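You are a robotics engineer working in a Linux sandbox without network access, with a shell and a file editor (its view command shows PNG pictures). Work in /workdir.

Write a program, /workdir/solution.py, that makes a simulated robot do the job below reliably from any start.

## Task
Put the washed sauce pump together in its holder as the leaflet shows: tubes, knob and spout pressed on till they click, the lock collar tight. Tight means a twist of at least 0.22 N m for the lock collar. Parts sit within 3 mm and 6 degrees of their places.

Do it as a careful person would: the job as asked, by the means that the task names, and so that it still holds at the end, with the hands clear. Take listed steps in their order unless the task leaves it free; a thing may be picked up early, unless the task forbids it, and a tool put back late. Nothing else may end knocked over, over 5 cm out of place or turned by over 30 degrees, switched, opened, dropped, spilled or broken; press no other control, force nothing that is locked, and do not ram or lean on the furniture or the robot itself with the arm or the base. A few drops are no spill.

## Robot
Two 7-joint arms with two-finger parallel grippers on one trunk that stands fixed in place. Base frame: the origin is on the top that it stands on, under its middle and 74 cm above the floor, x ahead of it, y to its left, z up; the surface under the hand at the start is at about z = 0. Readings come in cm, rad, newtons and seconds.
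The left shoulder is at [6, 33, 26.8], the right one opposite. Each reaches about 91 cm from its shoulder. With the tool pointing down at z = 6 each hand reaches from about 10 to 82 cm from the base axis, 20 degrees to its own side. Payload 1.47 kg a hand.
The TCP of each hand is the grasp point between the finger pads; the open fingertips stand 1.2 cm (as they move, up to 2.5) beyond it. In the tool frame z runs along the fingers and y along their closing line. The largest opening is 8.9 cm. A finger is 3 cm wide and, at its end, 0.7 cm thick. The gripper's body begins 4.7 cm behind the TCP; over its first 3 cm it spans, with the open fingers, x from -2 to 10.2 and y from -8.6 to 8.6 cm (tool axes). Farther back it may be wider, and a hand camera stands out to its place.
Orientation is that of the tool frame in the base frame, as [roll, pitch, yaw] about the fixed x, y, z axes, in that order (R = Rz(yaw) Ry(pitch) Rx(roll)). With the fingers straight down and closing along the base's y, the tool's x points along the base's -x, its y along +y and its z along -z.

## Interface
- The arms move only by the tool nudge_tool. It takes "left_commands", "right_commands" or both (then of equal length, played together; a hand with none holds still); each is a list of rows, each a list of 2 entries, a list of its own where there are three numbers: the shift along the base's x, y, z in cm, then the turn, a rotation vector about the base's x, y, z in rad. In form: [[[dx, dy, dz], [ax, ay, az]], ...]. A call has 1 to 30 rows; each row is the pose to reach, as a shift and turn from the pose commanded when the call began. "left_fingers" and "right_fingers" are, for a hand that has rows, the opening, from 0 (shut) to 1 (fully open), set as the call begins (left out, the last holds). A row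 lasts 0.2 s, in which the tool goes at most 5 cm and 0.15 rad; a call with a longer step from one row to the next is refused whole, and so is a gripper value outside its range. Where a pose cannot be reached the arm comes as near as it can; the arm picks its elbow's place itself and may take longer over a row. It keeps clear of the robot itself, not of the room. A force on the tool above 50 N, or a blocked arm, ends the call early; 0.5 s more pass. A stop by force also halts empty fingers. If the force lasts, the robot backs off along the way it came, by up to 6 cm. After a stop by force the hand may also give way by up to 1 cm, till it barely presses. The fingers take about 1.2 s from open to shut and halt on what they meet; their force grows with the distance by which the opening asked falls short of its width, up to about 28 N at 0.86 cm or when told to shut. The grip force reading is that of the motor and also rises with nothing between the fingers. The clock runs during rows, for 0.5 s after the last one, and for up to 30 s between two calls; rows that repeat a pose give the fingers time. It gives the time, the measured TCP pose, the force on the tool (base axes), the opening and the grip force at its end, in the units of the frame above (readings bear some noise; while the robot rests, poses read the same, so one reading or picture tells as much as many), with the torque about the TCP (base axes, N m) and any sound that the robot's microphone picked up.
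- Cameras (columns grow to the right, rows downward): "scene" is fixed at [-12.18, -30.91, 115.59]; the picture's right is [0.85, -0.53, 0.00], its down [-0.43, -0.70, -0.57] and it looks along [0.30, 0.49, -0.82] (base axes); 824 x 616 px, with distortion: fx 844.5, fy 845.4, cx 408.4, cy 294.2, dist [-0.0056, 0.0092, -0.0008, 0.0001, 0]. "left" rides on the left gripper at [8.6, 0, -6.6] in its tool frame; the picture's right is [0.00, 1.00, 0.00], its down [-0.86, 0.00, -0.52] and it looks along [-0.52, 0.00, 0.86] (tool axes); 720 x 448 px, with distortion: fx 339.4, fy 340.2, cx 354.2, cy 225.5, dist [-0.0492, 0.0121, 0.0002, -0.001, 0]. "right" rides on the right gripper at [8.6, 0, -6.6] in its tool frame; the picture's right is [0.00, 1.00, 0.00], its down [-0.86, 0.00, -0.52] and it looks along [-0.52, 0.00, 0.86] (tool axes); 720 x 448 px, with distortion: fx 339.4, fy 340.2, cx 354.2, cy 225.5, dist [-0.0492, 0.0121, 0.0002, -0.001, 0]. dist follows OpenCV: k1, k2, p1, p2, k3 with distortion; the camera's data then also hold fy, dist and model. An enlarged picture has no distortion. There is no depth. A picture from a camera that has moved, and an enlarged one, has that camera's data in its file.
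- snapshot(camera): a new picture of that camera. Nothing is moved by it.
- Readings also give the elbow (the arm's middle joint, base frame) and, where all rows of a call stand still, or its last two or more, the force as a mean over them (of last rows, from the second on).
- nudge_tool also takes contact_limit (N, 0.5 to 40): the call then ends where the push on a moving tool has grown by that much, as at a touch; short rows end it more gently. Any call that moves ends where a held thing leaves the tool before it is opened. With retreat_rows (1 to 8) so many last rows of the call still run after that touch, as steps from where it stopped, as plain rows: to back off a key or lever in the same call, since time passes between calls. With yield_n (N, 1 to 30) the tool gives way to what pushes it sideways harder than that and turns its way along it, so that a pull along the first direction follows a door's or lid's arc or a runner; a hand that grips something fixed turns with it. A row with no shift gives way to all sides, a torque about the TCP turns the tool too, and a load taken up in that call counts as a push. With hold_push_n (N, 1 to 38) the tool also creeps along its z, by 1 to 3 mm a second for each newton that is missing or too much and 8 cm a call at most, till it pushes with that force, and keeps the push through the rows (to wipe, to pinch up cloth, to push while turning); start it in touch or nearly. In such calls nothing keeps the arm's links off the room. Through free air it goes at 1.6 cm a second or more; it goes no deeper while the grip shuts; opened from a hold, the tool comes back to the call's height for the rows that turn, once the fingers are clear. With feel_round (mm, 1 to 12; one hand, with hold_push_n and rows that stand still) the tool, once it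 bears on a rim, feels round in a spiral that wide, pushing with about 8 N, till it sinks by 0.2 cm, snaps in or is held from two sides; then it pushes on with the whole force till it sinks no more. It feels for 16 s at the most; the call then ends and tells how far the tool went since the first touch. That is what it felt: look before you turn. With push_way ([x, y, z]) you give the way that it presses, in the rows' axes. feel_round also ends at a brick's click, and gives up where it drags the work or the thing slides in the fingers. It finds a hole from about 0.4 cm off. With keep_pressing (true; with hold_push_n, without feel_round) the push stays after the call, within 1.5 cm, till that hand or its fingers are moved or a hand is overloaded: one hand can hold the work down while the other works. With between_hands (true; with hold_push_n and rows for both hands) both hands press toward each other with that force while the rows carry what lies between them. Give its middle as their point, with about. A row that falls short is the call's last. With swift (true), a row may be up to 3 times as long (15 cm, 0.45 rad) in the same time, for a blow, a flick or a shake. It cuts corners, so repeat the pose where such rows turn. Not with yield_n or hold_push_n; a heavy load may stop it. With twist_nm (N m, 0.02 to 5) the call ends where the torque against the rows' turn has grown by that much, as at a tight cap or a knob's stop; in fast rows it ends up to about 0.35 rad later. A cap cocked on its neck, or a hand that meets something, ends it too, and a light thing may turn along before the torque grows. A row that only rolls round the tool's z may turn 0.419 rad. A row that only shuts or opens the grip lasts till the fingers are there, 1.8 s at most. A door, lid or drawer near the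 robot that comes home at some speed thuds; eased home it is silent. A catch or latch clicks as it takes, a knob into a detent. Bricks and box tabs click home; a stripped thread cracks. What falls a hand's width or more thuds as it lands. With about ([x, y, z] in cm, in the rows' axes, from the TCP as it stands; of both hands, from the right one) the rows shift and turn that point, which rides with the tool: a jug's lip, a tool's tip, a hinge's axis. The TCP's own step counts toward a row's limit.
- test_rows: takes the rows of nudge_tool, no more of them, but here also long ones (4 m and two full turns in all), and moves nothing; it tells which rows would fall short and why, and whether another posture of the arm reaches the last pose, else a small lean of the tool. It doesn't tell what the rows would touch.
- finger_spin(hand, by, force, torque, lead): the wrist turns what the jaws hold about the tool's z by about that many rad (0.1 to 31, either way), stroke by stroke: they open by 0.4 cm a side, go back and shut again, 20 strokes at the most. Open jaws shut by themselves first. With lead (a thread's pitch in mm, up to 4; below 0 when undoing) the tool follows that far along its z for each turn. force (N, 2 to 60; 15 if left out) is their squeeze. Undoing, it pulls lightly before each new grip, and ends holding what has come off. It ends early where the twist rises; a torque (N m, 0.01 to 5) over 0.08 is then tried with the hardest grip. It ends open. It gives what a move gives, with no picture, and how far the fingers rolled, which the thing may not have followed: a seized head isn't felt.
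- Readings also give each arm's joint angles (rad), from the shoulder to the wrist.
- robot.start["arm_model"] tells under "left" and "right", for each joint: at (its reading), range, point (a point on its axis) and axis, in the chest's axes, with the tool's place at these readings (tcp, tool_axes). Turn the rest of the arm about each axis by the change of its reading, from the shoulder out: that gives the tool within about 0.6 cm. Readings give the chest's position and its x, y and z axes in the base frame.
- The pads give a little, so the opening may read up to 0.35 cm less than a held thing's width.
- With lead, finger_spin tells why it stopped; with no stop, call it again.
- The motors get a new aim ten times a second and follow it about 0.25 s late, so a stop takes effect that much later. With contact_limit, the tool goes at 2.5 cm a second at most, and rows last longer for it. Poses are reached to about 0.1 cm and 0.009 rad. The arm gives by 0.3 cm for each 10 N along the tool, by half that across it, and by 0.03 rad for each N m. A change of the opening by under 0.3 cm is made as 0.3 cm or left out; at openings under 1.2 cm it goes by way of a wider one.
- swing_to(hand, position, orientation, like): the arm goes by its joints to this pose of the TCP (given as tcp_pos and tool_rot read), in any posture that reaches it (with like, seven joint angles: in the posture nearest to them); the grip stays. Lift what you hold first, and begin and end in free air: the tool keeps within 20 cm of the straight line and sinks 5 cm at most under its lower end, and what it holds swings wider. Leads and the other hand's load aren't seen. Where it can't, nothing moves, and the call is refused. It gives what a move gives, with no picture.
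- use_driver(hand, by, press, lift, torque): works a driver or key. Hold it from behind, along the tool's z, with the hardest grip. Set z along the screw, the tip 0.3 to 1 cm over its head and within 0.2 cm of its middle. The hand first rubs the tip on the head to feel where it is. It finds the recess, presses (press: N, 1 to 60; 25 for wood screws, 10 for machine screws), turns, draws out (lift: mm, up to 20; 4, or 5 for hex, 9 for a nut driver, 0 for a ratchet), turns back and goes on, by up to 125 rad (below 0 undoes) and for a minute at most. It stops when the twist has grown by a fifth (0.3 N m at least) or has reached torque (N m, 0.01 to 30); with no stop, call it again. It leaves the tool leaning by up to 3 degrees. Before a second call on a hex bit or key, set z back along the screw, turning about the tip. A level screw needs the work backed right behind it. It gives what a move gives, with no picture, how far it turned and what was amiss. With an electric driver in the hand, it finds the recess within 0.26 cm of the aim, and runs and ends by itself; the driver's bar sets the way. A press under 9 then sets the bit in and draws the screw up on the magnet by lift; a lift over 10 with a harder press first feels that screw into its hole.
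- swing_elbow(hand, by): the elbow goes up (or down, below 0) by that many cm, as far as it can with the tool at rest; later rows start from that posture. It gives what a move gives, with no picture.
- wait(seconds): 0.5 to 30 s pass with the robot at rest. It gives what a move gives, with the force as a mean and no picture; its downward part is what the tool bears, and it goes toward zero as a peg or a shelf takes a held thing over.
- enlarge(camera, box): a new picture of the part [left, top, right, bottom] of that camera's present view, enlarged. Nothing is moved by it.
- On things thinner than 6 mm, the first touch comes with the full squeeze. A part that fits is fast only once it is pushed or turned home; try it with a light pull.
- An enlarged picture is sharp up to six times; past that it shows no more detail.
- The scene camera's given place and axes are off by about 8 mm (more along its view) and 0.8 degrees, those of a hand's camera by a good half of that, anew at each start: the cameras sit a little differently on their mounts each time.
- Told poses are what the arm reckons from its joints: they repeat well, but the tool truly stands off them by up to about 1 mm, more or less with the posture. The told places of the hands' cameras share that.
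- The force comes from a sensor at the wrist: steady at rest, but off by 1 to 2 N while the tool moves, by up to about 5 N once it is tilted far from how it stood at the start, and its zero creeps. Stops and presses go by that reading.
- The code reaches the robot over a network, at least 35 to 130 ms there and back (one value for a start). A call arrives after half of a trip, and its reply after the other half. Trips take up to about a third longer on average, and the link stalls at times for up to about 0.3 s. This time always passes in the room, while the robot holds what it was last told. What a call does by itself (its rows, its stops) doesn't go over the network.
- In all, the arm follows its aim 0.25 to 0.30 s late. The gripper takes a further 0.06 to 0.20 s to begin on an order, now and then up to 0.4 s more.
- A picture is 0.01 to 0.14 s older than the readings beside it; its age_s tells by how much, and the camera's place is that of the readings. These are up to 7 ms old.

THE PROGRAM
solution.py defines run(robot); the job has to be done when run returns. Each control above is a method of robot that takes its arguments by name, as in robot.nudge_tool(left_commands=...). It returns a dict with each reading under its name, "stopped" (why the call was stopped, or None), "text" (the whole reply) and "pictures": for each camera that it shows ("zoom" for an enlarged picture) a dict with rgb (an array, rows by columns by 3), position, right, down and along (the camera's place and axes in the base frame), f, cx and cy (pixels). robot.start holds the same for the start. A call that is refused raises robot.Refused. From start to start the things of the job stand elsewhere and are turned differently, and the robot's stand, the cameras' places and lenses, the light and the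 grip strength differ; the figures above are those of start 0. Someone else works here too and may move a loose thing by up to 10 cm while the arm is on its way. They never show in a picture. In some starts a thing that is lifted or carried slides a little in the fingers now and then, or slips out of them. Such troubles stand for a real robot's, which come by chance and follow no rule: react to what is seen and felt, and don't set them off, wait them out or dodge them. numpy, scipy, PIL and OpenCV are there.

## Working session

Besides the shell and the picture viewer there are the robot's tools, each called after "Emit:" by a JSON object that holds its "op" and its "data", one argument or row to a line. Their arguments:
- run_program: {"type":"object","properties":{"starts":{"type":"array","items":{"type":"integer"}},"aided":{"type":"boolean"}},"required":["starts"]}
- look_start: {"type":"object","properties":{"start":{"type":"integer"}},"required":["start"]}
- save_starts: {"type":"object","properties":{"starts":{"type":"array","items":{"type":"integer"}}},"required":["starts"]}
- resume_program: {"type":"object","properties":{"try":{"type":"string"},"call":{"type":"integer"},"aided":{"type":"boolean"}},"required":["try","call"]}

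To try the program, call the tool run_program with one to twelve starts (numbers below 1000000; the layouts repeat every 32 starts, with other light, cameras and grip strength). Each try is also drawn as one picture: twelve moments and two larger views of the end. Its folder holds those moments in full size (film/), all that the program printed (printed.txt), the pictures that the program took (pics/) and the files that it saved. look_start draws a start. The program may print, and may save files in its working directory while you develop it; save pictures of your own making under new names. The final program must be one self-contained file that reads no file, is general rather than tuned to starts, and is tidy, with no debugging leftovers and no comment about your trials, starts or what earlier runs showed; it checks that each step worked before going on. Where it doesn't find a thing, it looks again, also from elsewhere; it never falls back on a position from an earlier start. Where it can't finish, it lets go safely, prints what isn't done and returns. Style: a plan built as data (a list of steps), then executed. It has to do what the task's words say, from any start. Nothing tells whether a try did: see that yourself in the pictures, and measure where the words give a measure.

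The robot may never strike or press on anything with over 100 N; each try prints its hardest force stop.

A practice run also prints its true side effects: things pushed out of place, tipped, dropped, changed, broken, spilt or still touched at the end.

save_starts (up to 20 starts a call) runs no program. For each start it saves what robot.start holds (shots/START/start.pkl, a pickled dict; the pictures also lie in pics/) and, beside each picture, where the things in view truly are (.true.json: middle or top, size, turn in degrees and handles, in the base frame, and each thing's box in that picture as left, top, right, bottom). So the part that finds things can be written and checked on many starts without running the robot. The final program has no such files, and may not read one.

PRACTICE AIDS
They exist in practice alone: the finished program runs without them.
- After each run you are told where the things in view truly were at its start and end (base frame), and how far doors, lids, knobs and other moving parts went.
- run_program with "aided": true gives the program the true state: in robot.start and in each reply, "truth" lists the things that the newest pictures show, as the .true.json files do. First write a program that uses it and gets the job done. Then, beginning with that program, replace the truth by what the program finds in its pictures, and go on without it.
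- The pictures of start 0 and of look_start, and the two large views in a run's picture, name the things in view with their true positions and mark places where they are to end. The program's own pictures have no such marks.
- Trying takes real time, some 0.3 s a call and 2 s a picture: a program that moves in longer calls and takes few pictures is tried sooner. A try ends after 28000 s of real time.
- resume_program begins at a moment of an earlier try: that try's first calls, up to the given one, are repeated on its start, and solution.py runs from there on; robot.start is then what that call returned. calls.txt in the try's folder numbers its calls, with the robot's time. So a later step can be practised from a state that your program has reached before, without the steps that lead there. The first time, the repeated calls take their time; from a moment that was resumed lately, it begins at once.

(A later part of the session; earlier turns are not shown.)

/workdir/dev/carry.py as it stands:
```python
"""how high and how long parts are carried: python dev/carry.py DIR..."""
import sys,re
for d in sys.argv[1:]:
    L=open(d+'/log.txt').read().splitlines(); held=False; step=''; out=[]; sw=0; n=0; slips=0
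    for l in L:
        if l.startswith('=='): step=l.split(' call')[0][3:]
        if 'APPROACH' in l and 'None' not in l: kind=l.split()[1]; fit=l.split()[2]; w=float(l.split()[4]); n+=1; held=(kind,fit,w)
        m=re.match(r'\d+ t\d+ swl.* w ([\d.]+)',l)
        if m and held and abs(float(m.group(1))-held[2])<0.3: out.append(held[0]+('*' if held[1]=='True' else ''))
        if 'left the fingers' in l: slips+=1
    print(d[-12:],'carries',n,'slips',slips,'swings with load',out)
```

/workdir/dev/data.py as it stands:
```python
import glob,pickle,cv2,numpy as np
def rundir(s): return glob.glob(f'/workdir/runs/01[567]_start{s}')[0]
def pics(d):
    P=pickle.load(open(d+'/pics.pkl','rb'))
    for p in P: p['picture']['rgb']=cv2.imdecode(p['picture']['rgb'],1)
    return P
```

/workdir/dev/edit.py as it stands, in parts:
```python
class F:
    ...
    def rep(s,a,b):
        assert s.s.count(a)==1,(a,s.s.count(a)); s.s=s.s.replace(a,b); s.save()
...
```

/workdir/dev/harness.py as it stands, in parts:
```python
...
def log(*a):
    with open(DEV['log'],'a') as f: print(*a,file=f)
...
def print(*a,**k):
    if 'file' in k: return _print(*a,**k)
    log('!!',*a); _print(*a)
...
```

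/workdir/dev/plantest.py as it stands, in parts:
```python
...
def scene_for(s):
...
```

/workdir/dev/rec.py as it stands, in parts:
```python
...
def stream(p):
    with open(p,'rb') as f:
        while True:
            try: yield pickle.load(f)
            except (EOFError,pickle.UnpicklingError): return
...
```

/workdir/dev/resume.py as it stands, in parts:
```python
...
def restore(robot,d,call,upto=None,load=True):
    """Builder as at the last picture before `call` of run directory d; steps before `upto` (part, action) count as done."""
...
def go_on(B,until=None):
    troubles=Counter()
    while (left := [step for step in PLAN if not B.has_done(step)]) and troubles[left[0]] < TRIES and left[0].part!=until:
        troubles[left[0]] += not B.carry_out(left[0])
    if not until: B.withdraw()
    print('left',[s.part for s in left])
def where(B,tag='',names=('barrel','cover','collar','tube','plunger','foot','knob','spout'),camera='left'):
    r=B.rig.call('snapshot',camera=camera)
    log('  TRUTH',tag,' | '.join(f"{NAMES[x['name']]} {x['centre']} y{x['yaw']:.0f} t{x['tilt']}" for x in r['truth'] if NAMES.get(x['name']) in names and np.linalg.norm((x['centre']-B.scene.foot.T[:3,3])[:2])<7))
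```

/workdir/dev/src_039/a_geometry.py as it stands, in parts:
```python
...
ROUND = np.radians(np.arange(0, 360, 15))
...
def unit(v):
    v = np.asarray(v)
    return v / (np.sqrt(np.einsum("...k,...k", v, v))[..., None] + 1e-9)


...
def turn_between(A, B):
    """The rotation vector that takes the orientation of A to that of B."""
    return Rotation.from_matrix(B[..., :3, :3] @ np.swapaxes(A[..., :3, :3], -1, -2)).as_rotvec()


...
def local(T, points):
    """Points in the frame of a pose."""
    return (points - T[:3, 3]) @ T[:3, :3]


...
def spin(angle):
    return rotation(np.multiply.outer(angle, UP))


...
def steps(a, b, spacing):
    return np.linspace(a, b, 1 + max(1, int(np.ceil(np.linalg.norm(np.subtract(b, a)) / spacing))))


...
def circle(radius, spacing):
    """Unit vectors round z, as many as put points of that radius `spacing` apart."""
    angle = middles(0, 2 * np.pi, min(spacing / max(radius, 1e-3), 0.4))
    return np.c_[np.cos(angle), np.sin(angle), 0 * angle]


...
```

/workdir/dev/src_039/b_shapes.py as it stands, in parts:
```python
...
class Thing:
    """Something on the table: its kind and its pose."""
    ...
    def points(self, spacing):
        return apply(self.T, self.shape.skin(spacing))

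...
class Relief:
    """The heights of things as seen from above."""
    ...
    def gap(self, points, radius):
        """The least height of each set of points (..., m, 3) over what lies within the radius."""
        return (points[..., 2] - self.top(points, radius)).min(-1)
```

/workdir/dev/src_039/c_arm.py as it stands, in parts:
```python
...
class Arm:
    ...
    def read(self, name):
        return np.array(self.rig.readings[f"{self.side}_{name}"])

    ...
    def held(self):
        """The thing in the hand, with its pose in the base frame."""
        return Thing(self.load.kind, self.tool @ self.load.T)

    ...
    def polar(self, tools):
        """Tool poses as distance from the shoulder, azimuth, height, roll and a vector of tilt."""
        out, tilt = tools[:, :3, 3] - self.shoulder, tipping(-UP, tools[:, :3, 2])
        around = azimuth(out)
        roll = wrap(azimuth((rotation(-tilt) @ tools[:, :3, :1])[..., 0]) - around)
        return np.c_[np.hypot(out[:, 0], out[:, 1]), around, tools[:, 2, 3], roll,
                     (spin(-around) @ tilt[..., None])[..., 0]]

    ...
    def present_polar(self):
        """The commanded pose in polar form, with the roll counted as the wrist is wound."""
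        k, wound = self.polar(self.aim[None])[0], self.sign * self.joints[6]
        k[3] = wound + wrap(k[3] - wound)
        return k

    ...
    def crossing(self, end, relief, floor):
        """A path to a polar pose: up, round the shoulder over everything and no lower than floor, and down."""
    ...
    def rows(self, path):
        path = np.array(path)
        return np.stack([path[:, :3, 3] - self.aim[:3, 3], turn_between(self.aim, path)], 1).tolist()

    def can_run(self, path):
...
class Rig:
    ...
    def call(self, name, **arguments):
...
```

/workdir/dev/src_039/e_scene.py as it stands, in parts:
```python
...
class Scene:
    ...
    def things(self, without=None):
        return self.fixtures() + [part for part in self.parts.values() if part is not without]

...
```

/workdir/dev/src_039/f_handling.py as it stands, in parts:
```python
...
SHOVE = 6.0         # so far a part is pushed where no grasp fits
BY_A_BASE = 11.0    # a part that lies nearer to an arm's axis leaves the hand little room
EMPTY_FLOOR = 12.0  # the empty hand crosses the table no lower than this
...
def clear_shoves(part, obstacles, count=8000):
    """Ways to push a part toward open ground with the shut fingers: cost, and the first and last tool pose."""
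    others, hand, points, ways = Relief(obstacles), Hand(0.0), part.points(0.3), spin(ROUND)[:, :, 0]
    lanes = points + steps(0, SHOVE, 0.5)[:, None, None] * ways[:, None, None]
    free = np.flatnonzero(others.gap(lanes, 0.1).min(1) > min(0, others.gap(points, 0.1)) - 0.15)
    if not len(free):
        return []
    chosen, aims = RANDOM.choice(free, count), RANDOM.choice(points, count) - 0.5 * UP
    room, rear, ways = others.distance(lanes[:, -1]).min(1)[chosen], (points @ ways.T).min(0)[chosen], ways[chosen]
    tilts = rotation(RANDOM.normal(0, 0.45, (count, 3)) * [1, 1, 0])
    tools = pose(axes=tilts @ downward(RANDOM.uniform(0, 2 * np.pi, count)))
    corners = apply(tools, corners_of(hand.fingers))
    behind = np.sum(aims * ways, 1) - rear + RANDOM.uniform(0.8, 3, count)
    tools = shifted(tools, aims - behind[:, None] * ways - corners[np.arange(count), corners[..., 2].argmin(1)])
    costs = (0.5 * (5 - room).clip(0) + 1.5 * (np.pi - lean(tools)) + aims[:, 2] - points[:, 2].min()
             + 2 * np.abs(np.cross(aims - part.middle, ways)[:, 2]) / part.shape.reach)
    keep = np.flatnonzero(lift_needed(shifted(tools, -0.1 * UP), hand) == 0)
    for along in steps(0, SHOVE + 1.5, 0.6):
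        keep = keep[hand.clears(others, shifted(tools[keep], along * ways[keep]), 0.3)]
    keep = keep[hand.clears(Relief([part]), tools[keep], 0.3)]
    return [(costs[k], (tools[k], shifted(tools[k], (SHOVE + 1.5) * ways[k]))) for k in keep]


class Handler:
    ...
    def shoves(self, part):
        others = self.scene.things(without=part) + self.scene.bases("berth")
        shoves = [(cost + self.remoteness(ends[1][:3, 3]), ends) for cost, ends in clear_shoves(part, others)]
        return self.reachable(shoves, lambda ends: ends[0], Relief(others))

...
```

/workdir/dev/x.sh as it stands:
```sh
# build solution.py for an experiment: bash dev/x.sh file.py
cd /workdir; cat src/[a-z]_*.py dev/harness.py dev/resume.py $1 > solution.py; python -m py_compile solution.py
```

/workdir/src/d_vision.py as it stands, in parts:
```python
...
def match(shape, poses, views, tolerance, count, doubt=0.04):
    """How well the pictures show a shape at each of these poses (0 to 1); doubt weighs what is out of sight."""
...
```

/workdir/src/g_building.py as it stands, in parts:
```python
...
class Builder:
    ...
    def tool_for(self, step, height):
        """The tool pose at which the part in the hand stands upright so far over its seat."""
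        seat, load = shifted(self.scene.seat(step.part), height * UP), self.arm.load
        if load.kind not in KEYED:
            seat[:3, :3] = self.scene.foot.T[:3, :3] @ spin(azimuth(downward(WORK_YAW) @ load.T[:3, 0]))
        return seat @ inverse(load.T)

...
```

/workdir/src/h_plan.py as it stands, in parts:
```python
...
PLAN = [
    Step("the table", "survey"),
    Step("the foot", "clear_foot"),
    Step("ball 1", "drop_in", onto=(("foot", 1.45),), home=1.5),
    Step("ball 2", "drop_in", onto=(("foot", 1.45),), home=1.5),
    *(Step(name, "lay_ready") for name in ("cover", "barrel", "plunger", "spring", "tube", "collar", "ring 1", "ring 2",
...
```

```bash
cd /workdir && cat dev/drops.py | head -60; cat dev/slips.py; cat runs/039_start210/printed.txt; head -30 dev/vis.py
```

```text
"""drops.py A B [kind]: a part falls somewhere near the holder; can the planner make it handy?"""
__m=__name__; __name__="x"; exec(open("/workdir/dev/topdown.py").read()); __name__=__m
import os
COM={'spout':(1.0,0,1.8),'plunger':(0,0,3.8),'knob':(0,0,1.9),'tube':(0,0,5.4),'collar':(0,0,0.95)}
def settle(kind,xy,relief,rng):
    sh=SHAPES[kind]; com=np.array(COM.get(kind,sh.middle),float); pts=scatter(sh.skin(0.3),160)-com
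    T=pose((*xy,0),Rotation.random(random_state=rng.integers(1<<30)).as_matrix()); h=-relief.gap(apply(T,pts),0.1); still=0
    for it in range(400):
        s=0.25 if still<3 else 0.08
        tw=rng.normal(size=(60,6))*s*np.r_[0.6,0.6,0,[1.5/sh.reach]*3]*rng.uniform(0.1,1,(60,1))
        C=pose(T[:3,3]+tw[:,:3],rotation(tw[:,3:])@T[:3,:3]); H=-relief.gap(apply(C,pts),0.1)
        cost=H+0.05*np.linalg.norm(tw[:,:2],axis=1); k=cost.argmin()
        if cost[k]<h-1e-3: T,h,still=C[k],H[k],0
        else:
            still+=1
            if still>8: break
    return shifted(T,h*UP)@pose(-com)
def dropped(seed,only=None):
    rng=np.random.default_rng(seed); B=scene_for(128+seed%32); sc=B.scene; names=list(SEATS)
    name=only or names[rng.integers(12)]; k=names.index(name) if rng.random()<0.6 else min(2,names.index(name))
    for n in names[:k]: sc.parts[n]=Thing(kind_of(n),sc.seat(n)); sc.built.add(n)
    if k>2:
        for n in names[k:]:
            if not is_upright(sc.parts[n]): del sc.parts[n]
    sc.parts.pop(name,None)
    relief=Relief(sc.things()+sc.bases())
    while True:
        xy=sc.station.T[:2,3]+rng.normal((0,4),(7,11))
        T=settle(kind_of(name),xy,relief,rng); p=Thing(kind_of(name),T)
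        if p.points(0.3)[:,2].min()<2.6 and p.middle[0]>3 and np.abs(local(sc.station.T,p.middle))[1]<35: break
    if name=='cover' and lean(T)>1.6: p.T=T@turned(pose(),[np.pi,0,0],p.shape.middle)
    sc.parts[name]=p; return B,name
def cached(seed,only=None):
    f=f'/workdir/dev/found/drop{seed}{only or ""}.pkl'
    if not os.path.exists(f):
        B,name=dropped(seed,only); pickle.dump((name,B.scene.built,{n:(p.kind,p.T) for n,p in B.scene.parts.items()}),open(f,'wb'))
    name,built,parts=pickle.load(open(f,'rb')); B=scene_for(128+seed%32); B.scene.built=built; B.scene.parts={n:Thing(*p) for n,p in parts.items()}; return B,name
def recover(B,name):
    sc,H=B.scene,B.handler; out=[]
    def take(name,fitting):
        part=sc.parts[name]
        for c,g in itertools.islice(H.grasps(part,False,sc.things(without=part)),40):
            pl=next(H.good_places(part,g),None)
            if pl is not None:
                out.append(f"{name} {np.degrees(lean(part.T)):.0f}>{np.degrees(lean(pl)):.0f} c{c:.1f} w{g.width}"); part.T=pl; return True
        out.append(f'({name} none)'); return False
    H.take=take; H.set_down=lambda:None; H.locate=lambda n:None
    if hasattr(H,'shove'):
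        def shove(n):
            r=next(H.shoves(sc.parts[n]),None); out.append(f'SHOVE {n} '+(f'c{r[0]:.1f}' if r else 'none'))
            if r: raise StopIteration
            return False
        H.shove=shove
    try: H.make_handy(name)
    except Trouble as e: out.append(f'**{e}**')
    except StopIteration: pass
    return out
if __name__=='__main__':
    bad=[]; t0=time.time()
    for s in (range(*map(int,sys.argv[1].split('-'))) if '-' in sys.argv[1] else map(int,sys.argv[1].split(','))):
"""where slipped parts ended: python dev/slips.py START..."""
import sys,re; sys.path.insert(0,'/workdir/dev')
from rec import *
np.set_printoptions(precision=1,suppress=True)
for s in sys.argv[1:]:
    R=list(stream(rdir(s)+'/replies.pkl')); L=open(rdir(s)+'/log.txt').read().splitlines(); n=0
    for l in L:
        m=re.match(r'(\d+) ',l)
        if m: n=int(m.group(1)); last=l
        m=re.search(r'the (\w+) left the fingers',l)
        if m:
            kind=m.group(1); p=R[n][1]['left_tcp_pos']; 
            prev=next(R[k][1] for k in range(n-1,0,-1) if isinstance(R[k][1],dict) and 'left_tcp_pos' in R[k][1])
            seen={}
            for k in range(n+1,min(n+75,len(R))):
                T=R[k][1].get('truth') if isinstance(R[k][1],dict) else None
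                for t in T or []:
                    if kind in t['name']: seen.setdefault(tuple(np.round(t['centre']).astype(int).tolist()),(k,t['tilt']))
            print(s,n,kind,'from',np.array(prev['left_tcp_pos']),'slip at',np.array(p),f"dt {R[n][1]['t']-prev['t']:.1f}",'->',list(seen.items())[:4])
lay ready (cover): the cover left the fingers
press on (barrel): the barrel left the fingers
press on (barrel): no grasp was found for the barrel
press on (barrel): no grasp was found for the barrel
press on (barrel): no grasp was found for the barrel
press on (barrel): no grasp was found for the barrel
press on (barrel): no grasp was found for the barrel
press on (barrel): no grasp was found for the barrel
press on (barrel): no grasp was found for the barrel
not done: press on (barrel), press on (tube), drop in (spring), slide on (plunger), slide on (cover), screw on (collar), slide on (ring 1), slide on (ring 2), press on (knob), press on (spout), swivel (spout)
import sys,time,copy,json; sys.path.insert(0,'/workdir/dev')
from data import *; from montage import montage; import lib
S=lib.load(); globals().update({k:v for k,v in vars(S).items() if not k.startswith('__')})
np.set_printoptions(precision=2,suppress=True,linewidth=170)
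NAMES={'valve ball':'ball','return spring':'spring','plunger':'plunger','pump cover':'cover','portion ring':'ring','outlet tube':'tube','lock collar':'collar','red knob':'knob','swivel spout':'spout','pump barrel':'barrel','valve foot':'foot','sauce pump leaflet':'leaflet'}
def readpic(f):
    p=json.load(open(f[:-4]+'.json')); p=dict(p.get('camera',p)) if isinstance(p.get('camera'),dict) else p; p['rgb']=cv2.imread(f)[...,::-1].copy(); return p
class FakeRobot:
    def __init__(s,d):
        s.start=pickle.load(open(d+'/start.pkl','rb'))
        if 'pictures' not in s.start: s.start['pictures']={n:readpic(f'{d}/pics/000_{n}.png') for n in('scene','left','right')}
    def snapshot(s,camera): return dict(pictures={camera:s.start['pictures'][camera]})
def overlay(v,things,others=(),scale=1,box=None):
    im=cv2.resize(v.image[...,::-1].copy(),None,fx=scale,fy=scale,interpolation=cv2.INTER_CUBIC)
    for t in things:
        pl=apply(t.T,v.outline(t,[o for o in (*things,*others) if o is not t])[0]); u,w,_=v.pixels(local(v.camera,pl))
        for a,b in zip(u,w): cv2.circle(im,(int(((a+.5)*scale-.5)*16),int(((b+.5)*scale-.5)*16)),14,(255,0,255),-1,cv2.LINE_AA,4)
    return im if box is None else im[box[1]*scale:box[3]*scale,box[0]*scale:box[2]*scale]
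def truths(P):
    out=[]
    for p in P:
        for t in p['truth'] or []:
            if t['name'] in NAMES and not any(o['name']==t['name'] and np.linalg.norm(np.subtract(o['centre'],t['centre']))<0.5 for o in out): out.append(t)
    return out
```

```bash
cd /workdir && cat dev/topdown.py | head -40; cat > dev/b1.py <<'E'
__m=__name__; __name__="x"; exec(open("/workdir/dev/drops.py").read()); __name__=__m
from rec import stream,unpack
def state(d,call):
    st=[x for x in stream(f'/workdir/runs/{d}/states.pkl') if x['n']<=call][-1]
    B=scene_for(128+int(d.split('start')[1])%32); sc=B.scene
    sc.station,sc.foot=Thing('station',st['station']),Thing('foot',st['foot']); sc.leaflets=[Thing('leaflet',T) for T in st['leaflets']]
    sc.parts={k:Thing(*p) for k,p in st['parts'].items()}; sc.built=set(st['built']); return B
if __name__=='__main__':
    B=state('039_start210',9999); sc=B.scene
    for n,p in sc.parts.items(): print(n,p.middle,p.T[:3,2])
    print(sc.station.T,sc.leaflets[0].T)
    p=sc.parts['barrel']; pts=p.points(0.3); others=Relief(sc.things(without=p)); print('gap',others.gap(pts,0.1))
    print('leaflet frame',local(sc.leaflets[0].T,pts).min(0),local(sc.leaflets[0].T,pts).max(0))
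    print('station frame',local(sc.station.T,pts).min(0),local(sc.station.T,pts).max(0))
    ways = spin(ROUND)[:, :, 0]
    lanes = pts + steps(0, SHOVE, 0.5)[:, None, None] * ways[:, None, None]
    print(others.gap(lanes, 0.1).min(1))
    print(len(clear_shoves(p,sc.things(without=p))))
E
python dev/b1.py
```

```text
__n=__name__; __name__='x'; exec(open('/workdir/dev/plantest.py').read()); __name__=__n
COL={'ball':(0,0,255),'barrel':(160,160,160),'tube':(200,200,120),'spring':(255,120,255),'plunger':(0,220,255),'cover':(30,30,30),'collar':(255,255,255),'ring':(0,200,0),'knob':(0,0,200),'spout':(90,40,0),'station':(200,120,60),'foot':(220,220,220),'leaflet':(150,190,190),'mast':(90,60,40),'neighbour':(0,160,160),'base':(240,240,240)}
def topdown(sc,label='',extra=(),k=5,x0=-8,x1=66):
    y1=sc.station.T[1,3]+42; y0=y1-86
    im=np.full((int((x1-x0)*k),int((y1-y0)*k),3),110,np.uint8)
    P=[(t.points(0.14 if k>8 else 0.3),COL.get(t.kind,(255,0,255))) for t in [*sc.things(),*sc.bases(),*extra]]
    pts=np.concatenate([p for p,_ in P]); col=np.concatenate([np.tile(c,(len(p),1)) for p,c in P]); o=np.argsort(pts[:,2])
    pts,col=pts[o],col[o]; r=((x1-pts[:,0])*k).astype(int); c=((y1-pts[:,1])*k).astype(int); ok=(r>=0)&(c>=0)&(r<im.shape[0]-1)&(c<im.shape[1]-1)
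    for dr,dc in((1,1),(1,0),(0,1),(0,0)): im[r[ok]+dr,c[ok]+dc]=col[ok]
    cv2.putText(im,str(label),(4,18),0,0.6,(0,255,255),2); return im
if __name__=='__main__':
    cv2.imwrite('/tmp/td.png',montage([topdown(scene_for(int(s)).scene,s) for s in sys.argv[1:]],4))
```

```bash
cd /workdir && sed -i 's/^__m=__name__; __name__="x"; exec(open("\/workdir\/dev\/drops.py").read()); __name__=__m/__k=__name__; __name__="x"; exec(open("\/workdir\/dev\/drops.py").read()); __name__=__k/' dev/b1.py && python dev/b1.py
```

```text
knob [12.38 -6.33  1.45] [0. 0. 1.]
plunger [15.14  1.2   5.  ] [ 0. -0.  1.]
ring 2 [ 40.5  -24.43   0.6 ] [-0. -0.  1.]
collar [15.77 12.02  0.85] [0. 0. 1.]
ball 1 [30.03  3.62  3.3 ] [-0. -0.  1.]
ball 2 [29.96 -1.42  3.3 ] [ 0. -0.  1.]
cover [ 25.09 -17.92   0.4 ] [-0.  0.  1.]
spring [ 17.98 -10.51   2.25] [ 0. -0.  1.]
ring 1 [ 36.59 -14.92   0.6 ] [ 0. -0.  1.]
barrel [47.96  3.91  2.05] [-0.07 -1.    0.05]
tube [34.82 35.96  6.  ] [ 0. -0.  1.]
spout [ 40.44 -12.31   1.55] [0. 0. 1.]
[[ 1.   -0.    0.   30.13]
 [ 0.    1.    0.    1.54]
 [ 0.    0.    1.    0.  ]
 [ 0.    0.    0.    1.  ]] [[ 1.    0.02  0.   49.98]
 [-0.02  1.    0.    2.86]
 [ 0.    0.    1.    0.  ]
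 [ 0.    0.    0.    1.  ]]
gap -0.45521504438973437
leaflet frame [-4.38 -4.06  0.  ] [0.02 6.07 4.4 ]
station frame [15.44 -2.75  0.  ] [19.96  7.43  4.4 ]
[-15.26 -14.64 -12.91 -10.34  -6.75  -2.87  -0.91  -1.3   -1.3   -1.1   -1.14  -1.16  -1.19  -1.27  -1.3   -1.3   -1.3   -1.3   -0.91  -3.51  -7.32 -10.74 -13.23 -14.79]
0
```

```bash
cd /workdir && python dev/carry.py runs/039* runs/031*; cat > dev/why.py <<'E'
import sys,re; sys.path.insert(0,'/workdir/dev')
from rec import *
np.set_printoptions(precision=1,suppress=True,linewidth=200)
for d in sys.argv[1:]:
    R=list(stream(d+'/replies.pkl')); L=open(d+'/log.txt').read().splitlines(); held=False
    for i,l in enumerate(L):
        if 'APPROACH' in l and 'None' not in l: held=(l.split()[1],l.split()[2],float(l.split()[4]))
        m=re.match(r'(\d+) t\d+ swl.* w ([\d.]+)',l)
        if m and held and abs(float(m.group(2))-held[2])<0.3:
            n=int(m.group(1)); ks=[k for k in range(n-6,n+4) if isinstance(R[k][1],dict) and 'left_joint angles' in R[k][1] and R[k][0]!='wait']
            before=[k for k in ks if k<n][-2:]; 
            print(d[-3:],n,held[:2],'tests failed',sum(' test ' in x for x in L[i-6:i]),*[f"\n    {np.array(R[k][1]['left_joint angles'])} {np.array(R[k][1]['left_tcp_pos'])}" for k in before[:1]+[n]])
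E
python dev/why.py runs/039_start20[2-6]
```

```text
039_start202 carries 19 slips 3 swings with load []
039_start203 carries 16 slips 0 swings with load ['ball*', 'barrel', 'barrel*', 'ring*']
039_start204 carries 18 slips 0 swings with load ['barrel', 'ring', 'spring*', 'ring*']
039_start205 carries 16 slips 0 swings with load []
039_start206 carries 20 slips 1 swings with load ['barrel*', 'tube*', 'cover*', 'ring*', 'knob*']
039_start207 carries 21 slips 0 swings with load ['barrel', 'barrel', 'tube*', 'collar*']
039_start208 carries 17 slips 0 swings with load ['spout', 'barrel*']
039_start209 carries 18 slips 0 swings with load ['barrel', 'barrel*', 'spring*', 'spout*']
039_start210 carries 11 slips 2 swings with load ['ball*', 'cover']
039_start229 carries 17 slips 0 swings with load ['cover', 'barrel', 'ring', 'barrel*', 'tube*']
031_start192 carries 14 slips 0 swings with load ['barrel', 'barrel*', 'tube*']
031_start193 carries 18 slips 2 swings with load ['ball*', 'ball*', 'cover', 'spout', 'barrel*', 'spring*', 'plunger*', 'ring*', 'ring*']
031_start194 carries 19 slips 0 swings with load ['ball*', 'cover', 'collar', 'ring*', 'knob*']
031_start195 carries 18 slips 0 swings with load ['collar', 'barrel*', 'tube*', 'plunger', 'collar*', 'collar*']
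031_start196 carries 19 slips 1 swings with load ['ball*', 'cover', 'cover', 'barrel', 'barrel*', 'tube*', 'collar*']
031_start197 carries 7 slips 0 swings with load []
031_start198 carries 16 slips 0 swings with load ['barrel', 'barrel*', 'tube*', 'spout*']
031_start199 carries 17 slips 1 swings with load ['cover', 'barrel']
031_start200 carries 6 slips 1 swings with load ['cover']
031_start201 carries 18 slips 0 swings with load ['barrel', 'cover', 'barrel', 'barrel*', 'plunger*', 'collar*', 'ring*']
203 72 ('ball', 'True') tests failed 1 
    [ 0.2  0.2  0.4  2.4 -0.1  0.6  2.5] [40.3  9.4  5.3] 
    [ 0.9 -0.3  0.   2.2  0.   1.3 -0.7] [30.1  3.4 30.2]
203 147 ('barrel', 'False') tests failed 1 
    [ 0.6 -0.4  0.8  3.  -0.2  1.1  2.6] [16.8 24.8  5.8] 
    [ 1.1 -0.2  0.   2.   0.   1.4 -1.3] [25.7 -4.1 33.4]
203 272 ('barrel', 'True') tests failed 0 
    [ 0.  -0.3  0.8  2.4  0.3  0.9 -0.9] [29.9  3.4 16.5] 
    [ 0.3 -0.2  0.   2.1  0.   1.3  1.7] [44.6 17.4 30. ]
203 527 ('ring', 'True') tests failed 1 
    [ 0.9  0.7  0.1  1.6 -0.1  0.9  2.6] [ 40.4 -18.1   5.2] 
    [ 0.9 -0.3 -0.   2.2 -0.   1.3 -0.7] [30.   3.3 30.2]
204 141 ('barrel', 'False') tests failed 1 
    [-0.   0.1  0.1  2.5  1.1  0.4  1.3] [48.8 30.1  6.4] 
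    [ 1.3 -0.3  0.1  2.   0.   1.4 -2.6] [14.8 -6.  33.6]
204 218 ('ring', 'False') tests failed 1 
    [ 1.2  1.  -0.1  1.1  0.3  0.8  2.5] [ 37.5 -33.4   5.8] 
    [ 1.  -0.2 -0.   2.  -0.   1.3 -2.3] [28.8 -2.2 30.8]
204 334 ('spring', 'True') tests failed 1 
    [ 0.3 -0.3  0.1  2.8  0.   0.6  2. ] [34.9 20.3  9.1] 
    [ 0.9 -0.3 -0.   2.1 -0.   1.4 -0.7] [29.8  3.6 33.2]
204 516 ('ring', 'True') tests failed 1 
    [ 1.5  0.7 -0.6  1.7  0.5  0.9  2.3] [ 36.9 -15.8   5.2] 
    [ 0.9 -0.3 -0.   2.2 -0.   1.3 -0.7] [29.8  3.5 30.2]
206 332 ('barrel', 'True') tests failed 1 
    [ 0.3 -0.8 -0.3  2.9 -0.2  1.1 -1.4] [30.  33.5 16.5] 
    [-0.4 -0.2  0.   2.1  0.   1.3  2.5] [44.5 47.6 30. ]
206 346 ('tube', 'True') tests failed 1 
    [-0.4 -0.1  0.   2.4  0.   0.8  2.5] [44.5 47.6 13.7] 
    [ 0.2 -0.6 -0.   2.1 -0.   1.6 -1.3] [34.4 27.  38. ]
206 439 ('cover', 'True') tests failed 1 
    [ 0.7 -0.3  0.1  2.9  0.   0.5  2.5] [25.9 14.4  4.8] 
    [-0.1 -0.7 -0.   2.4 -0.   1.4 -1.6] [34.9 34.8 30. ]
206 572 ('ring', 'True') tests failed 1 
    [ 0.8  0.4 -0.2  2.1  0.1  0.7  2.2] [45.9  1.1  5.2] 
    [-0.  -0.7  0.   2.4  0.   1.4 -1.6] [35.  33.6 30.2]
206 633 ('knob', 'True') tests failed 1 
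    [ 0.2  0.2  0.6  2.4 -0.2  0.6  2.6] [32.2 -0.2  6. ] 
    [-0.  -0.7  0.   2.4  0.   1.4 -1.6] [35.  33.5 31. ]
```

```bash
cd /workdir && grep -h " test " runs/039_start20[2-6]/log.txt | cut -c1-260 | head -30; grep -h " test " runs/039*/log.txt | wc -l
```

```text
202 test left left hand would fall short: row 14, 15, 16, 17, 18, 19 (row 14: joint 2, 7 at its end (1 is at the shoulder); short by 0.6 cm and 1.728 rad; another posture of the arm reaches the last pose)
69 test left left hand would fall short: row 15, 16, 17, 18 (row 15: the arm would meet the robot's body; short by 0.3 cm and 1.815 rad; another posture of the arm reaches the last pose)
144 test left left hand would fall short: row 17, 18, 19, 20 (row 17: the arm would meet the robot's body; short by 1.0 cm and 1.99 rad; another posture of the arm reaches the last pose)
524 test left left hand would fall short: row 13, 14, 15, 16, 17 (row 13: the arm would meet the robot's body; short by 0.6 cm and 1.728 rad; another posture of the arm reaches the last pose)
138 test left left hand would fall short: row 13, 14, 15, 16, 17, 18, 19, 20, 21, 22 (row 13: the arm would meet the robot's body; short by 1.4 cm and 2.182 rad; another posture of the arm reaches the last pose)
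195 test left left hand would fall short: row 15, 16 (row 15: the arm is stretched; short by 1.5 cm and 0.122 rad; another posture of the arm reaches the last pose)
199 test left left hand would fall short: row 14 (row 14: the arm is stretched; short by 1.0 cm and 0.035 rad; another posture of the arm reaches the last pose)
203 test left left hand would fall short: row 22 (row 22: the arm is stretched; short by 0.8 cm and 0.07 rad; another posture of the arm reaches the last pose)
215 test left left hand would fall short: row 14, 15, 16, 17, 18, 19, 20, 21 (row 14: the arm would meet the robot's body; short by 0.3 cm and 1.728 rad; another posture of the arm reaches the last pose)
331 test left left hand would fall short: row 14, 15, 16, 17, 18 (row 14: the arm would meet the robot's body; short by 0.3 cm and 1.71 rad; another posture of the arm reaches the last pose)
513 test left left hand would fall short: row 14, 15, 16, 17 (row 14: the arm would meet the robot's body; short by 0.3 cm and 1.693 rad; another posture of the arm reaches the last pose)
82 test left left hand would fall short: row 14, 15, 16, 17, 18, 19, 20, 21 (row 14: joint 7 at its end (1 is at the shoulder); short by 0.2 cm and 1.082 rad; another posture of the arm reaches the last pose)
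137 test left left hand would fall short: row 14, 15, 16, 17 (row 14: joint 7 at its end (1 is at the shoulder); short by 0.5 cm and 0.576 rad; another posture of the arm reaches the last pose)
182 test left left hand would fall short: row 17 (row 17: joint 7 at its end (1 is at the shoulder); short by 0.1 cm and 0.087 rad; another posture of the arm reaches the last pose)
267 test left left hand would fall short: row 15 (row 15: the arm would meet the robot's body; short by 1.7 cm and 3.368 rad; another posture of the arm reaches the last pose)
290 test left left hand would fall short: row 14, 15, 16, 17, 18 (row 14: the arm would meet the robot's body; short by 0.1 cm and 0.663 rad; another posture of the arm reaches the last pose)
329 test left left hand would fall short: row 13, 14, 15, 16, 17 (row 13: joint 2, 7 at its end (1 is at the shoulder); short by 0.2 cm and 0.785 rad; another posture of the arm reaches the last pose)
343 test left left hand would fall short: row 13, 14, 15, 16, 17, 18, 19, 20, 21, 22, 23 (row 13: joint 2, 7 at its end (1 is at the shoulder); short by 0.4 cm and 1.449 rad; another posture of the arm reaches the 
436 test left left hand would fall short: row 16, 17, 18, 19, 20, 21 (row 16: joint 2, 7 at its end (1 is at the shoulder); short by 0.1 cm and 0.122 rad; another posture of the arm reaches the last pose)
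569 test left left hand would fall short: row 19, 20, 21, 22, 23 (row 19: joint 2, 7 at its end (1 is at the shoulder); short by 0.2 cm and 0.105 rad; another posture of the arm reaches the last pose)
592 test left left hand would fall short: row 14, 15, 16 (row 14: joint 2, 7 at its end (1 is at the shoulder); short by 0.4 cm and 0.82 rad; another posture of the arm reaches the last pose)
630 test left left hand would fall short: row 17, 18 (row 17: joint 2, 7 at its end (1 is at the shoulder); short by 1.4 cm and 0.035 rad; another posture of the arm reaches the last pose)
45
```

```bash
cd /workdir && sed -n '/^6[0-9] /p;/^7[0-4] /p' runs/039_start203/log.txt | cut -c1-200; cat > dev/x6.py <<'E'
def run(robot):
    B=restore(robot,'039_start203',68,upto=('ball 1','drop_in'))
    arm,sc=B.arm,B.scene; step=PLAN[2]
    log('joints',arm.joints)
    over=B.tool_for(step,step.clear); relief=Relief(sc.things())
    end=arm.polar(over[None])[0]; log('from',arm.present_polar(),'to',end)
    path=arm.crossing(end,relief,0.0); rows=np.array(arm.rows(path)); log(rows.reshape(-1,6))
    un=rows.copy()
    for k in range(1,len(un)):
        v=un[k,1]; w=v*(1-2*np.pi/max(np.linalg.norm(v),1e-9))
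        if np.linalg.norm(w-un[k-1,1])<np.linalg.norm(v-un[k-1,1]): un[k,1]=w
    for name,r in (('wrapped',rows),('unwrapped',un)):
        for sub in (r[::-1][::1+(len(r)-1)//30][::-1],r[:30]):
            log(name,len(sub),robot.test_rows(left_commands=sub.tolist())['text'][:250])
    for first in range(0,len(path),30):
        part=path[first:first+30]; r=np.array(arm.rows(part))
        try: rep=B.rig.call('nudge_tool',left_commands=r.tolist()); arm.aim=part[-1]; log('ran wrapped',rep['stopped'],arm.joints)
        except Trouble as e: log(e); break
E
bash dev/x.sh dev/x6.py
```

```text
60 t94 nul 11  p 40.3 9.29 9.25 r -3.14 -0.004 1.831 F -0.6 -0.2 0.1 M 0.02 -0.09 0.0 w 3.13  
62 enlarge camera=left box=[264, 156, 444, 267]
63 t98 nul 2 limit=4 p 40.28 9.37 5.22 r -3.14 -0.004 1.831 F 0.0 -0.2 0.3 M 0.02 -0.01 -0.01 w 3.13  
64 t100 nul 7 limit=4 p 40.25 9.33 2.72 r -3.14 -0.004 1.831 F -0.3 -0.2 0.4 M 0.02 -0.05 0.0 w 3.13  
65 t101 nul 1 fingers=0.03 p 40.3 9.36 2.71 r -3.14 -0.004 1.831 F -0.3 -0.2 0.4 M 0.03 -0.05 -0.01 w 1.29  
67 enlarge camera=left box=[265, 244, 444, 356]
68 t103 nul 2  p 40.3 9.36 5.26 r -3.14 -0.004 1.831 F 0.0 0.1 0.1 M -0.02 -0.02 -0.01 w 1.29  
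69 test left left hand would fall short: row 15, 16, 17, 18 (row 15: the arm would meet the robot's body; short by 0.3 cm and 1.815 rad; another posture of the arm reaches the last pose)
71 t108 nul 17  p 40.32 9.36 30.19 r -3.14 -0.004 1.831 F -0.1 -0.1 -0.2 M 0.01 -0.03 -0.01 w 1.29  
72 t112 swl 0  p 30.05 3.42 30.19 r -3.139 -0.001 -1.571 F -0.1 0.1 0.2 M -0.02 -0.03 -0.01 w 1.29  
74 t116 nul 15  p 30.06 3.37 9.8 r -3.139 0.0 -1.569 F -0.5 -0.1 0.3 M 0.01 -0.08 -0.01 w 1.29  
```

Emit:
{"op": "resume_program", "data": {
  "try": "039_start203",
  "call": 68,
  "aided": true
}}

```text
start 203: the program ran to its end; ended at 112 s after 7 calls; force stops 0; side effects: sp ball1 is still touched; picture: runs/042_start203/film.png
truly, at the start (base frame, cm): valve ball middle [21.5, 4.0, 0.7], turned 90.0 degrees; valve ball middle [40.2, 9.4, 0.7], turned -65.0 degrees; return spring middle [47.5, 33.3, 2.3], turned -134.0 degrees; plunger middle [23.6, -10.8, 5.0], turned -68.0 degrees; pump cover middle [28.0, 28.3, 1.2], turned 54.0 degrees; portion ring middle [38.3, -27.5, 0.6], turned 48.0 degrees; portion ring middle [40.3, -18.1, 0.6], turned 22.0 degrees; pump barrel middle [16.7, 25.1, 2.1], turned 160.0 degrees; outlet tube middle [44.5, 17.5, 6.8], turned -90.0 degrees; lock collar middle [21.6, -27.8, 0.9], turned -24.0 degrees; red knob middle [19.6, 9.1, 1.5], turned -177.0 degrees; swivel spout middle [50.9, -26.3, 1.6], turned -43.0 degrees; sauce pump leaflet middle [59.3, 1.1, 13.3], turned -88.0 degrees; grey wash jet middle [35.0, -41.5, 1.8], turned -90.0 degrees; brass rinse nozzle middle [40.0, -41.5, 1.8], turned -90.0 degrees; blue drive jet middle [35.0, -46.5, 1.8], turned -90.0 degrees
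truly, at the end (base frame, cm): valve ball middle [21.5, 4.0, 0.7], turned 90.0 degrees; valve ball middle [30.1, 3.3, 7.7], turned 100.0 degrees; return spring middle [47.5, 33.3, 2.3], turned -134.0 degrees; plunger middle [23.6, -10.8, 5.0], turned -68.0 degrees; pump cover middle [28.0, 28.3, 1.2], turned 54.0 degrees; portion ring middle [38.3, -27.5, 0.6], turned 48.0 degrees; portion ring middle [40.3, -18.1, 0.6], turned 22.0 degrees; pump barrel middle [16.7, 25.1, 2.1], turned 160.0 degrees; outlet tube middle [44.5, 17.5, 6.8], turned -90.0 degrees; lock collar middle [21.6, -27.8, 0.9], turned -24.0 degrees; red knob middle [19.6, 9.1, 1.5], turned -177.0 degrees; swivel spout middle [50.9, -26.3, 1.6], turned -43.0 degrees; valve foot middle [30.0, 1.5, 2.3], turned -90.0 degrees; sauce pump leaflet middle [59.3, 1.1, 13.3], turned -88.0 degrees; wide wash arm middle [23.5, -70.5, 1.2], turned -90.0 degrees
```

```bash
cd /workdir && cut -c1-280 runs/042_start203/log.txt
```

```text
joints [ 0.24  0.16  0.36  2.44 -0.11  0.56  2.51]
from [41.66 -0.6   5.23  2.43  0.    0.    0.  ] to [38.19 -0.89  9.81 -0.68  0.    0.    0.  ]
[[  0.     0.     1.25   0.    -0.    -0.  ]
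 [  0.    -0.     2.5    0.    -0.    -0.  ]
 [  0.    -0.     3.75   0.    -0.    -0.  ]
 [ -0.36  -0.29   3.76  -0.     0.    -0.13]
 [ -0.71  -0.57   3.76  -0.     0.    -0.25]
 [ -1.07  -0.84   3.76  -0.     0.    -0.38]
 [ -1.44  -1.11   3.77  -0.     0.    -0.5 ]
 [ -1.8   -1.38   3.77  -0.     0.    -0.63]
 [ -2.17  -1.64   3.77  -0.     0.    -0.76]
 [ -2.53  -1.9    3.77  -0.     0.    -0.88]
 [ -2.9   -2.15   3.77  -0.     0.    -1.01]
 [ -3.28  -2.39   3.77  -0.     0.    -1.13]
 [ -3.65  -2.64   3.77  -0.     0.    -1.26]
 [ -4.02  -2.87   3.77  -0.     0.    -1.39]
 [ -4.4   -3.1    3.58  -0.     0.    -1.51]
 [ -4.78  -3.33   3.58  -0.     0.    -1.64]
 [ -5.16  -3.55   3.58  -0.     0.    -1.76]
 [ -5.54  -3.77   3.58  -0.     0.    -1.89]
 [ -5.92  -3.98   3.58  -0.     0.    -2.02]
 [ -6.3   -4.19   3.58  -0.     0.    -2.14]
 [ -6.69  -4.39   3.58  -0.     0.    -2.27]
 [ -7.07  -4.58   3.58  -0.     0.    -2.39]
 [ -7.46  -4.78   3.58  -0.     0.    -2.52]
 [ -7.85  -4.96   3.58  -0.     0.    -2.65]
 [ -8.24  -5.14   3.73  -0.     0.    -2.77]
 [ -8.63  -5.32   3.9   -0.     0.    -2.9 ]
 [ -9.02  -5.49   4.07  -0.     0.    -3.02]
 [ -9.41  -5.66   4.24   0.    -0.     3.13]
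 [ -9.8   -5.82   4.41   0.    -0.     3.01]
 [-10.19  -5.98   4.58   0.    -0.     2.88]
 [-10.19  -5.98   4.58   0.    -0.     2.88]]
wrapped 16 left hand would fall short: row 15, 16 (row 15: the arm would meet the robot's body; short by 0.3 cm and 1.815 rad; another posture of the arm reaches the last pose)
wrapped 30 left hand would fall short: row 28, 29, 30 (row 28: the arm would meet the robot's body; short by 0.1 cm and 1.937 rad; another posture of the arm reaches the last pose)
unwrapped 16 every row is in reach
unwrapped 30 every row is in reach
2 t112 nul 30  p 30.1 3.38 9.76 r -3.142 0.004 -1.571 F -0.3 -0.1 0.3 M 0.02 -0.05 -0.01 w 1.29  
ran wrapped None [ 0.39 -0.08  0.5   2.53  0.06  0.68 -0.72]
3 t112 nul 1  p 30.12 3.35 9.81 r -3.141 0.003 -1.567 F -0.3 -0.1 0.3 M 0.01 -0.05 -0.01 w 1.29  
ran wrapped None [ 0.39 -0.08  0.51  2.53  0.06  0.68 -0.72]
```

```bash
cd /workdir && python - <<'E'
import sys; sys.path.insert(0,'dev')
from edit import F
c=F('c_arm.py')
c.rep('''        path = np.array(path)
        return np.stack([path[:, :3, 3] - self.aim[:3, 3], turn_between(self.aim, path)], 1).tolist()
''','''        """Tool poses as shifts and turns from the commanded pose, with turns counted on beyond half a circle."""
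        path = np.array(path)
        turns = turn_between(self.aim, path)
        beyond = np.cumsum(np.linalg.norm(np.diff(turns, axis=0, prepend=0), axis=1) > np.pi) % 2 == 1
        turns[beyond] -= 2 * np.pi * unit(turns[beyond])
        return np.stack([path[:, :3, 3] - self.aim[:3, 3], turns], 1).tolist()
''')
f=F('f_handling.py')
f.rep('''    free = np.flatnonzero(others.gap(lanes, 0.1).min(1) > min(0, others.gap(points, 0.1)) - 0.15)
''','''    climbs = (min(0, others.gap(points, 0.1)) - others.gap(lanes, 0.1).min(1)).clip(0)
    free = np.flatnonzero(climbs < min(climbs.min() + 0.15, HIGHEST_CLIMB))
''')
f.rep('''BY_A_BASE =''','''HIGHEST_CLIMB = 0.75    # a part that is hemmed in may be pushed up a step so high
BY_A_BASE =''')
E
cat >> dev/b1.py <<'E'
    for c,(a,b) in itertools.islice(B.handler.shoves(p),6): print(round(c,1),a[:3,3],b[:3,3],a[:3,2])
E
python dev/b1.py | tail -8; grep -n "left the fingers" -B3 -A3 runs/039_start210/log.txt | cut -c1-160 | tail -8;  grep -n "SEARCH barrel" -B3 -A3 runs/039_start210/log.txt | cut -c1-160 | tail -16
```

```text
[-15.26 -14.64 -12.91 -10.34  -6.75  -2.87  -0.91  -1.3   -1.3   -1.1   -1.14  -1.16  -1.19  -1.27  -1.3   -1.3   -1.3   -1.3   -0.91  -3.51  -7.32 -10.74 -13.23 -14.79]
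492
4.7 [45.1  10.53  4.06] [45.1   3.03  4.06] [-0.06 -0.09 -0.99]
4.9 [45.11 -2.87  4.23] [45.11  4.63  4.23] [-0.13 -0.06 -0.99]
4.9 [44.29 -3.79  4.04] [44.29  3.71  4.04] [-0.06 -0.03 -1.  ]
4.9 [46.48 -5.13  3.98] [46.48  2.37  3.98] [ 0.24  0.01 -0.97]
5.0 [45.06 10.82  4.15] [45.06  3.32  4.15] [-0.08  0.01 -1.  ]
5.0 [44.85 10.98  4.41] [44.85  3.48  4.41] [-0.    0.01 -1.  ]
--
296-284 test left left hand would fall short: row 14, 15, 16, 17, 18, 19 (row 14: the arm would meet the robot's body; short by 0.8 cm and 2.077 rad; another po
297-286 t397 nul 17  p 35.44 35.99 38.02 r -3.138 -0.002 2.356 F 0.6 0.0 -1.4 M -0.01 0.1 0.0 w 3.61  
298-287 t400 swl 0  p 35.2 14.68 38.31 r -3.128 -0.002 -0.31 F 0.3 -0.2 -0.7 M 0.03 0.06 0.0 w 2.55 stopped: the held thing left the tool {'heard': 'thud', 'sto
299:!! press on (barrel): the barrel left the fingers
300-== press_on barrel call 287 cpu 64
301-288 t401 nul 1  p 35.22 14.8 41.29 r -3.129 -0.002 -0.304 F 0.6 0.1 0.1 M -0.02 0.1 0.0 w 2.55  
302-289 t403 nul 1 fingers=1.0 p 35.23 14.8 41.3 r -3.129 -0.002 -0.304 F 0.5 0.1 0.1 M -0.03 0.08 0.0 w 8.88  
42-  SEARCH knob 0.67 [12.38 -6.33  1.45] lean 0.0 err [ 0.18 -0.03 -0.05] tilt 0
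43-  SEARCH spout 0.63 [ 41.86 -11.36   1.55] lean 0.0 err [ 0.16  0.04 -0.05] tilt 0
44-  SEARCH plunger 0.66 [15.14  1.2   5.  ] lean 0.0 err [ 0.14 -0.    0.  ] tilt 0
45:  SEARCH barrel 0.55 [33.83 26.86  2.86] lean 87.0 err [ 0.13 -0.04  0.06] tilt 87
46-  SEARCH ring 0.72 [24.78 -8.99  0.6 ] lean 0.0 err [0.18 0.01 0.  ] tilt 0
47-  SEARCH ring 0.68 [ 40.5  -24.43   0.6 ] lean 0.0 err [0.1  0.07 0.  ] tilt 0
48-  SEARCH ball 0.86 [36.02 35.2   0.65] lean 0.0 err [ 0.02  0.   -0.05] tilt 0
--
342-  shown spring 0.58 sight 6.62 views 12
343-  shown spring 0.65 sight 6.66 views 12
344-  shown ring 0.51 sight 7.34 views 12
345:  SEARCH barrel 0.57 [47.96  3.91  2.05] lean 87.0 err [ 0.06  0.01 -0.05] tilt 87
346-  APPROACH barrel False None
347-347 t470 nul 1 fingers=0.4 p 33.11 19.57 30.97 r -3.138 -0.004 1.576 F 0.6 -0.1 0.3 M 0.01 0.1 -0.01 w 3.56  
348-349 t473 nul 7  p 44.62 17.48 18.33 r -3.14 0.002 1.309 F 0.0 -0.1 0.2 M 0.01 0.01 -0.01 w 3.56  
```

```bash
cd /workdir && cat > dev/x7.py <<'E'
def run(robot):
    B=restore(robot,'039_start210',346,upto=('barrel','press_on'),load=False)
    B.scene.stale=True
    go_on(B,until='spring'); where(B,'after')
E
bash dev/x.sh dev/x7.py
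```

```text
(no output)
```

Emit:
{"op": "resume_program", "data": {
  "try": "039_start210",
  "call": 346,
  "aided": true
}}

```text
start 210: the program ran to its end; ended at 4169 s after 2862 calls; force stops 0; side effects: none; picture: runs/043_start210/film.png
truly, at the start (base frame, cm): valve ball middle [36.0, 35.2, 0.7], turned -47.0 degrees; valve ball middle [24.5, 2.6, 0.7], turned 65.0 degrees; return spring middle [23.7, 27.3, 3.1], turned -66.0 degrees; plunger middle [15.0, 1.2, 5.0], turned -17.0 degrees; pump cover middle [37.6, 6.3, 1.1], turned 92.0 degrees; portion ring middle [24.6, -9.0, 0.6], turned -50.0 degrees; portion ring middle [40.4, -24.5, 0.6], turned 95.0 degrees; pump barrel middle [33.7, 26.9, 2.8], turned -52.0 degrees; outlet tube middle [44.5, 17.5, 6.8], turned -90.0 degrees; lock collar middle [15.6, 12.0, 0.9], turned 138.0 degrees; swivel spout middle [41.7, -11.4, 1.6], turned -43.0 degrees; valve foot middle [30.0, 1.5, 2.3], turned -90.0 degrees; sauce pump leaflet middle [59.5, 2.6, 13.3], turned -92.0 degrees; brass rinse nozzle middle [40.0, -41.5, 1.8], turned -90.0 degrees; grey wash jet middle [35.0, -41.5, 1.8], turned -90.0 degrees; grey wash jet middle [45.0, -41.5, 1.8], turned -90.0 degrees
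truly, at the end (base frame, cm): valve ball middle [29.8, 3.3, 3.3], turned 173.0 degrees; valve ball middle [29.9, -1.7, 3.3], turned 3.0 degrees; pump cover middle [24.9, -18.0, 0.4], turned -31.0 degrees; portion ring middle [36.5, -14.8, 0.6], turned -57.0 degrees; portion ring middle [40.4, -24.5, 0.6], turned 95.0 degrees; pump barrel middle [48.9, 16.7, 2.0], turned -3.0 degrees; outlet tube middle [40.3, 36.5, 6.0], turned -145.0 degrees; swivel spout middle [41.7, -11.4, 1.6], turned -43.0 degrees; sauce pump leaflet middle [59.7, 2.6, 13.3], turned -92.0 degrees; valve foot middle [29.9, 1.4, 2.3], turned -90.0 degrees; wide wash arm middle [23.5, -70.5, 1.2], turned -90.0 degrees
press on (barrel): the barrel could not be laid ready
press on (barrel): the barrel could not be laid ready
press on (barrel): the barrel could not be laid ready
press on (barrel): the barrel could not be laid ready
press on (barrel): the barrel could not be laid ready
press on (barrel): the barrel could not be laid ready
press on (barrel): the barrel could not be laid ready
press on (barrel): the barrel could not be laid ready
left ['barrel', 'tube', 'spring', 'plunger', 'cover', 'collar', 'ring 1', 'ring 2', 'knob', 'spout', 'spout']
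```

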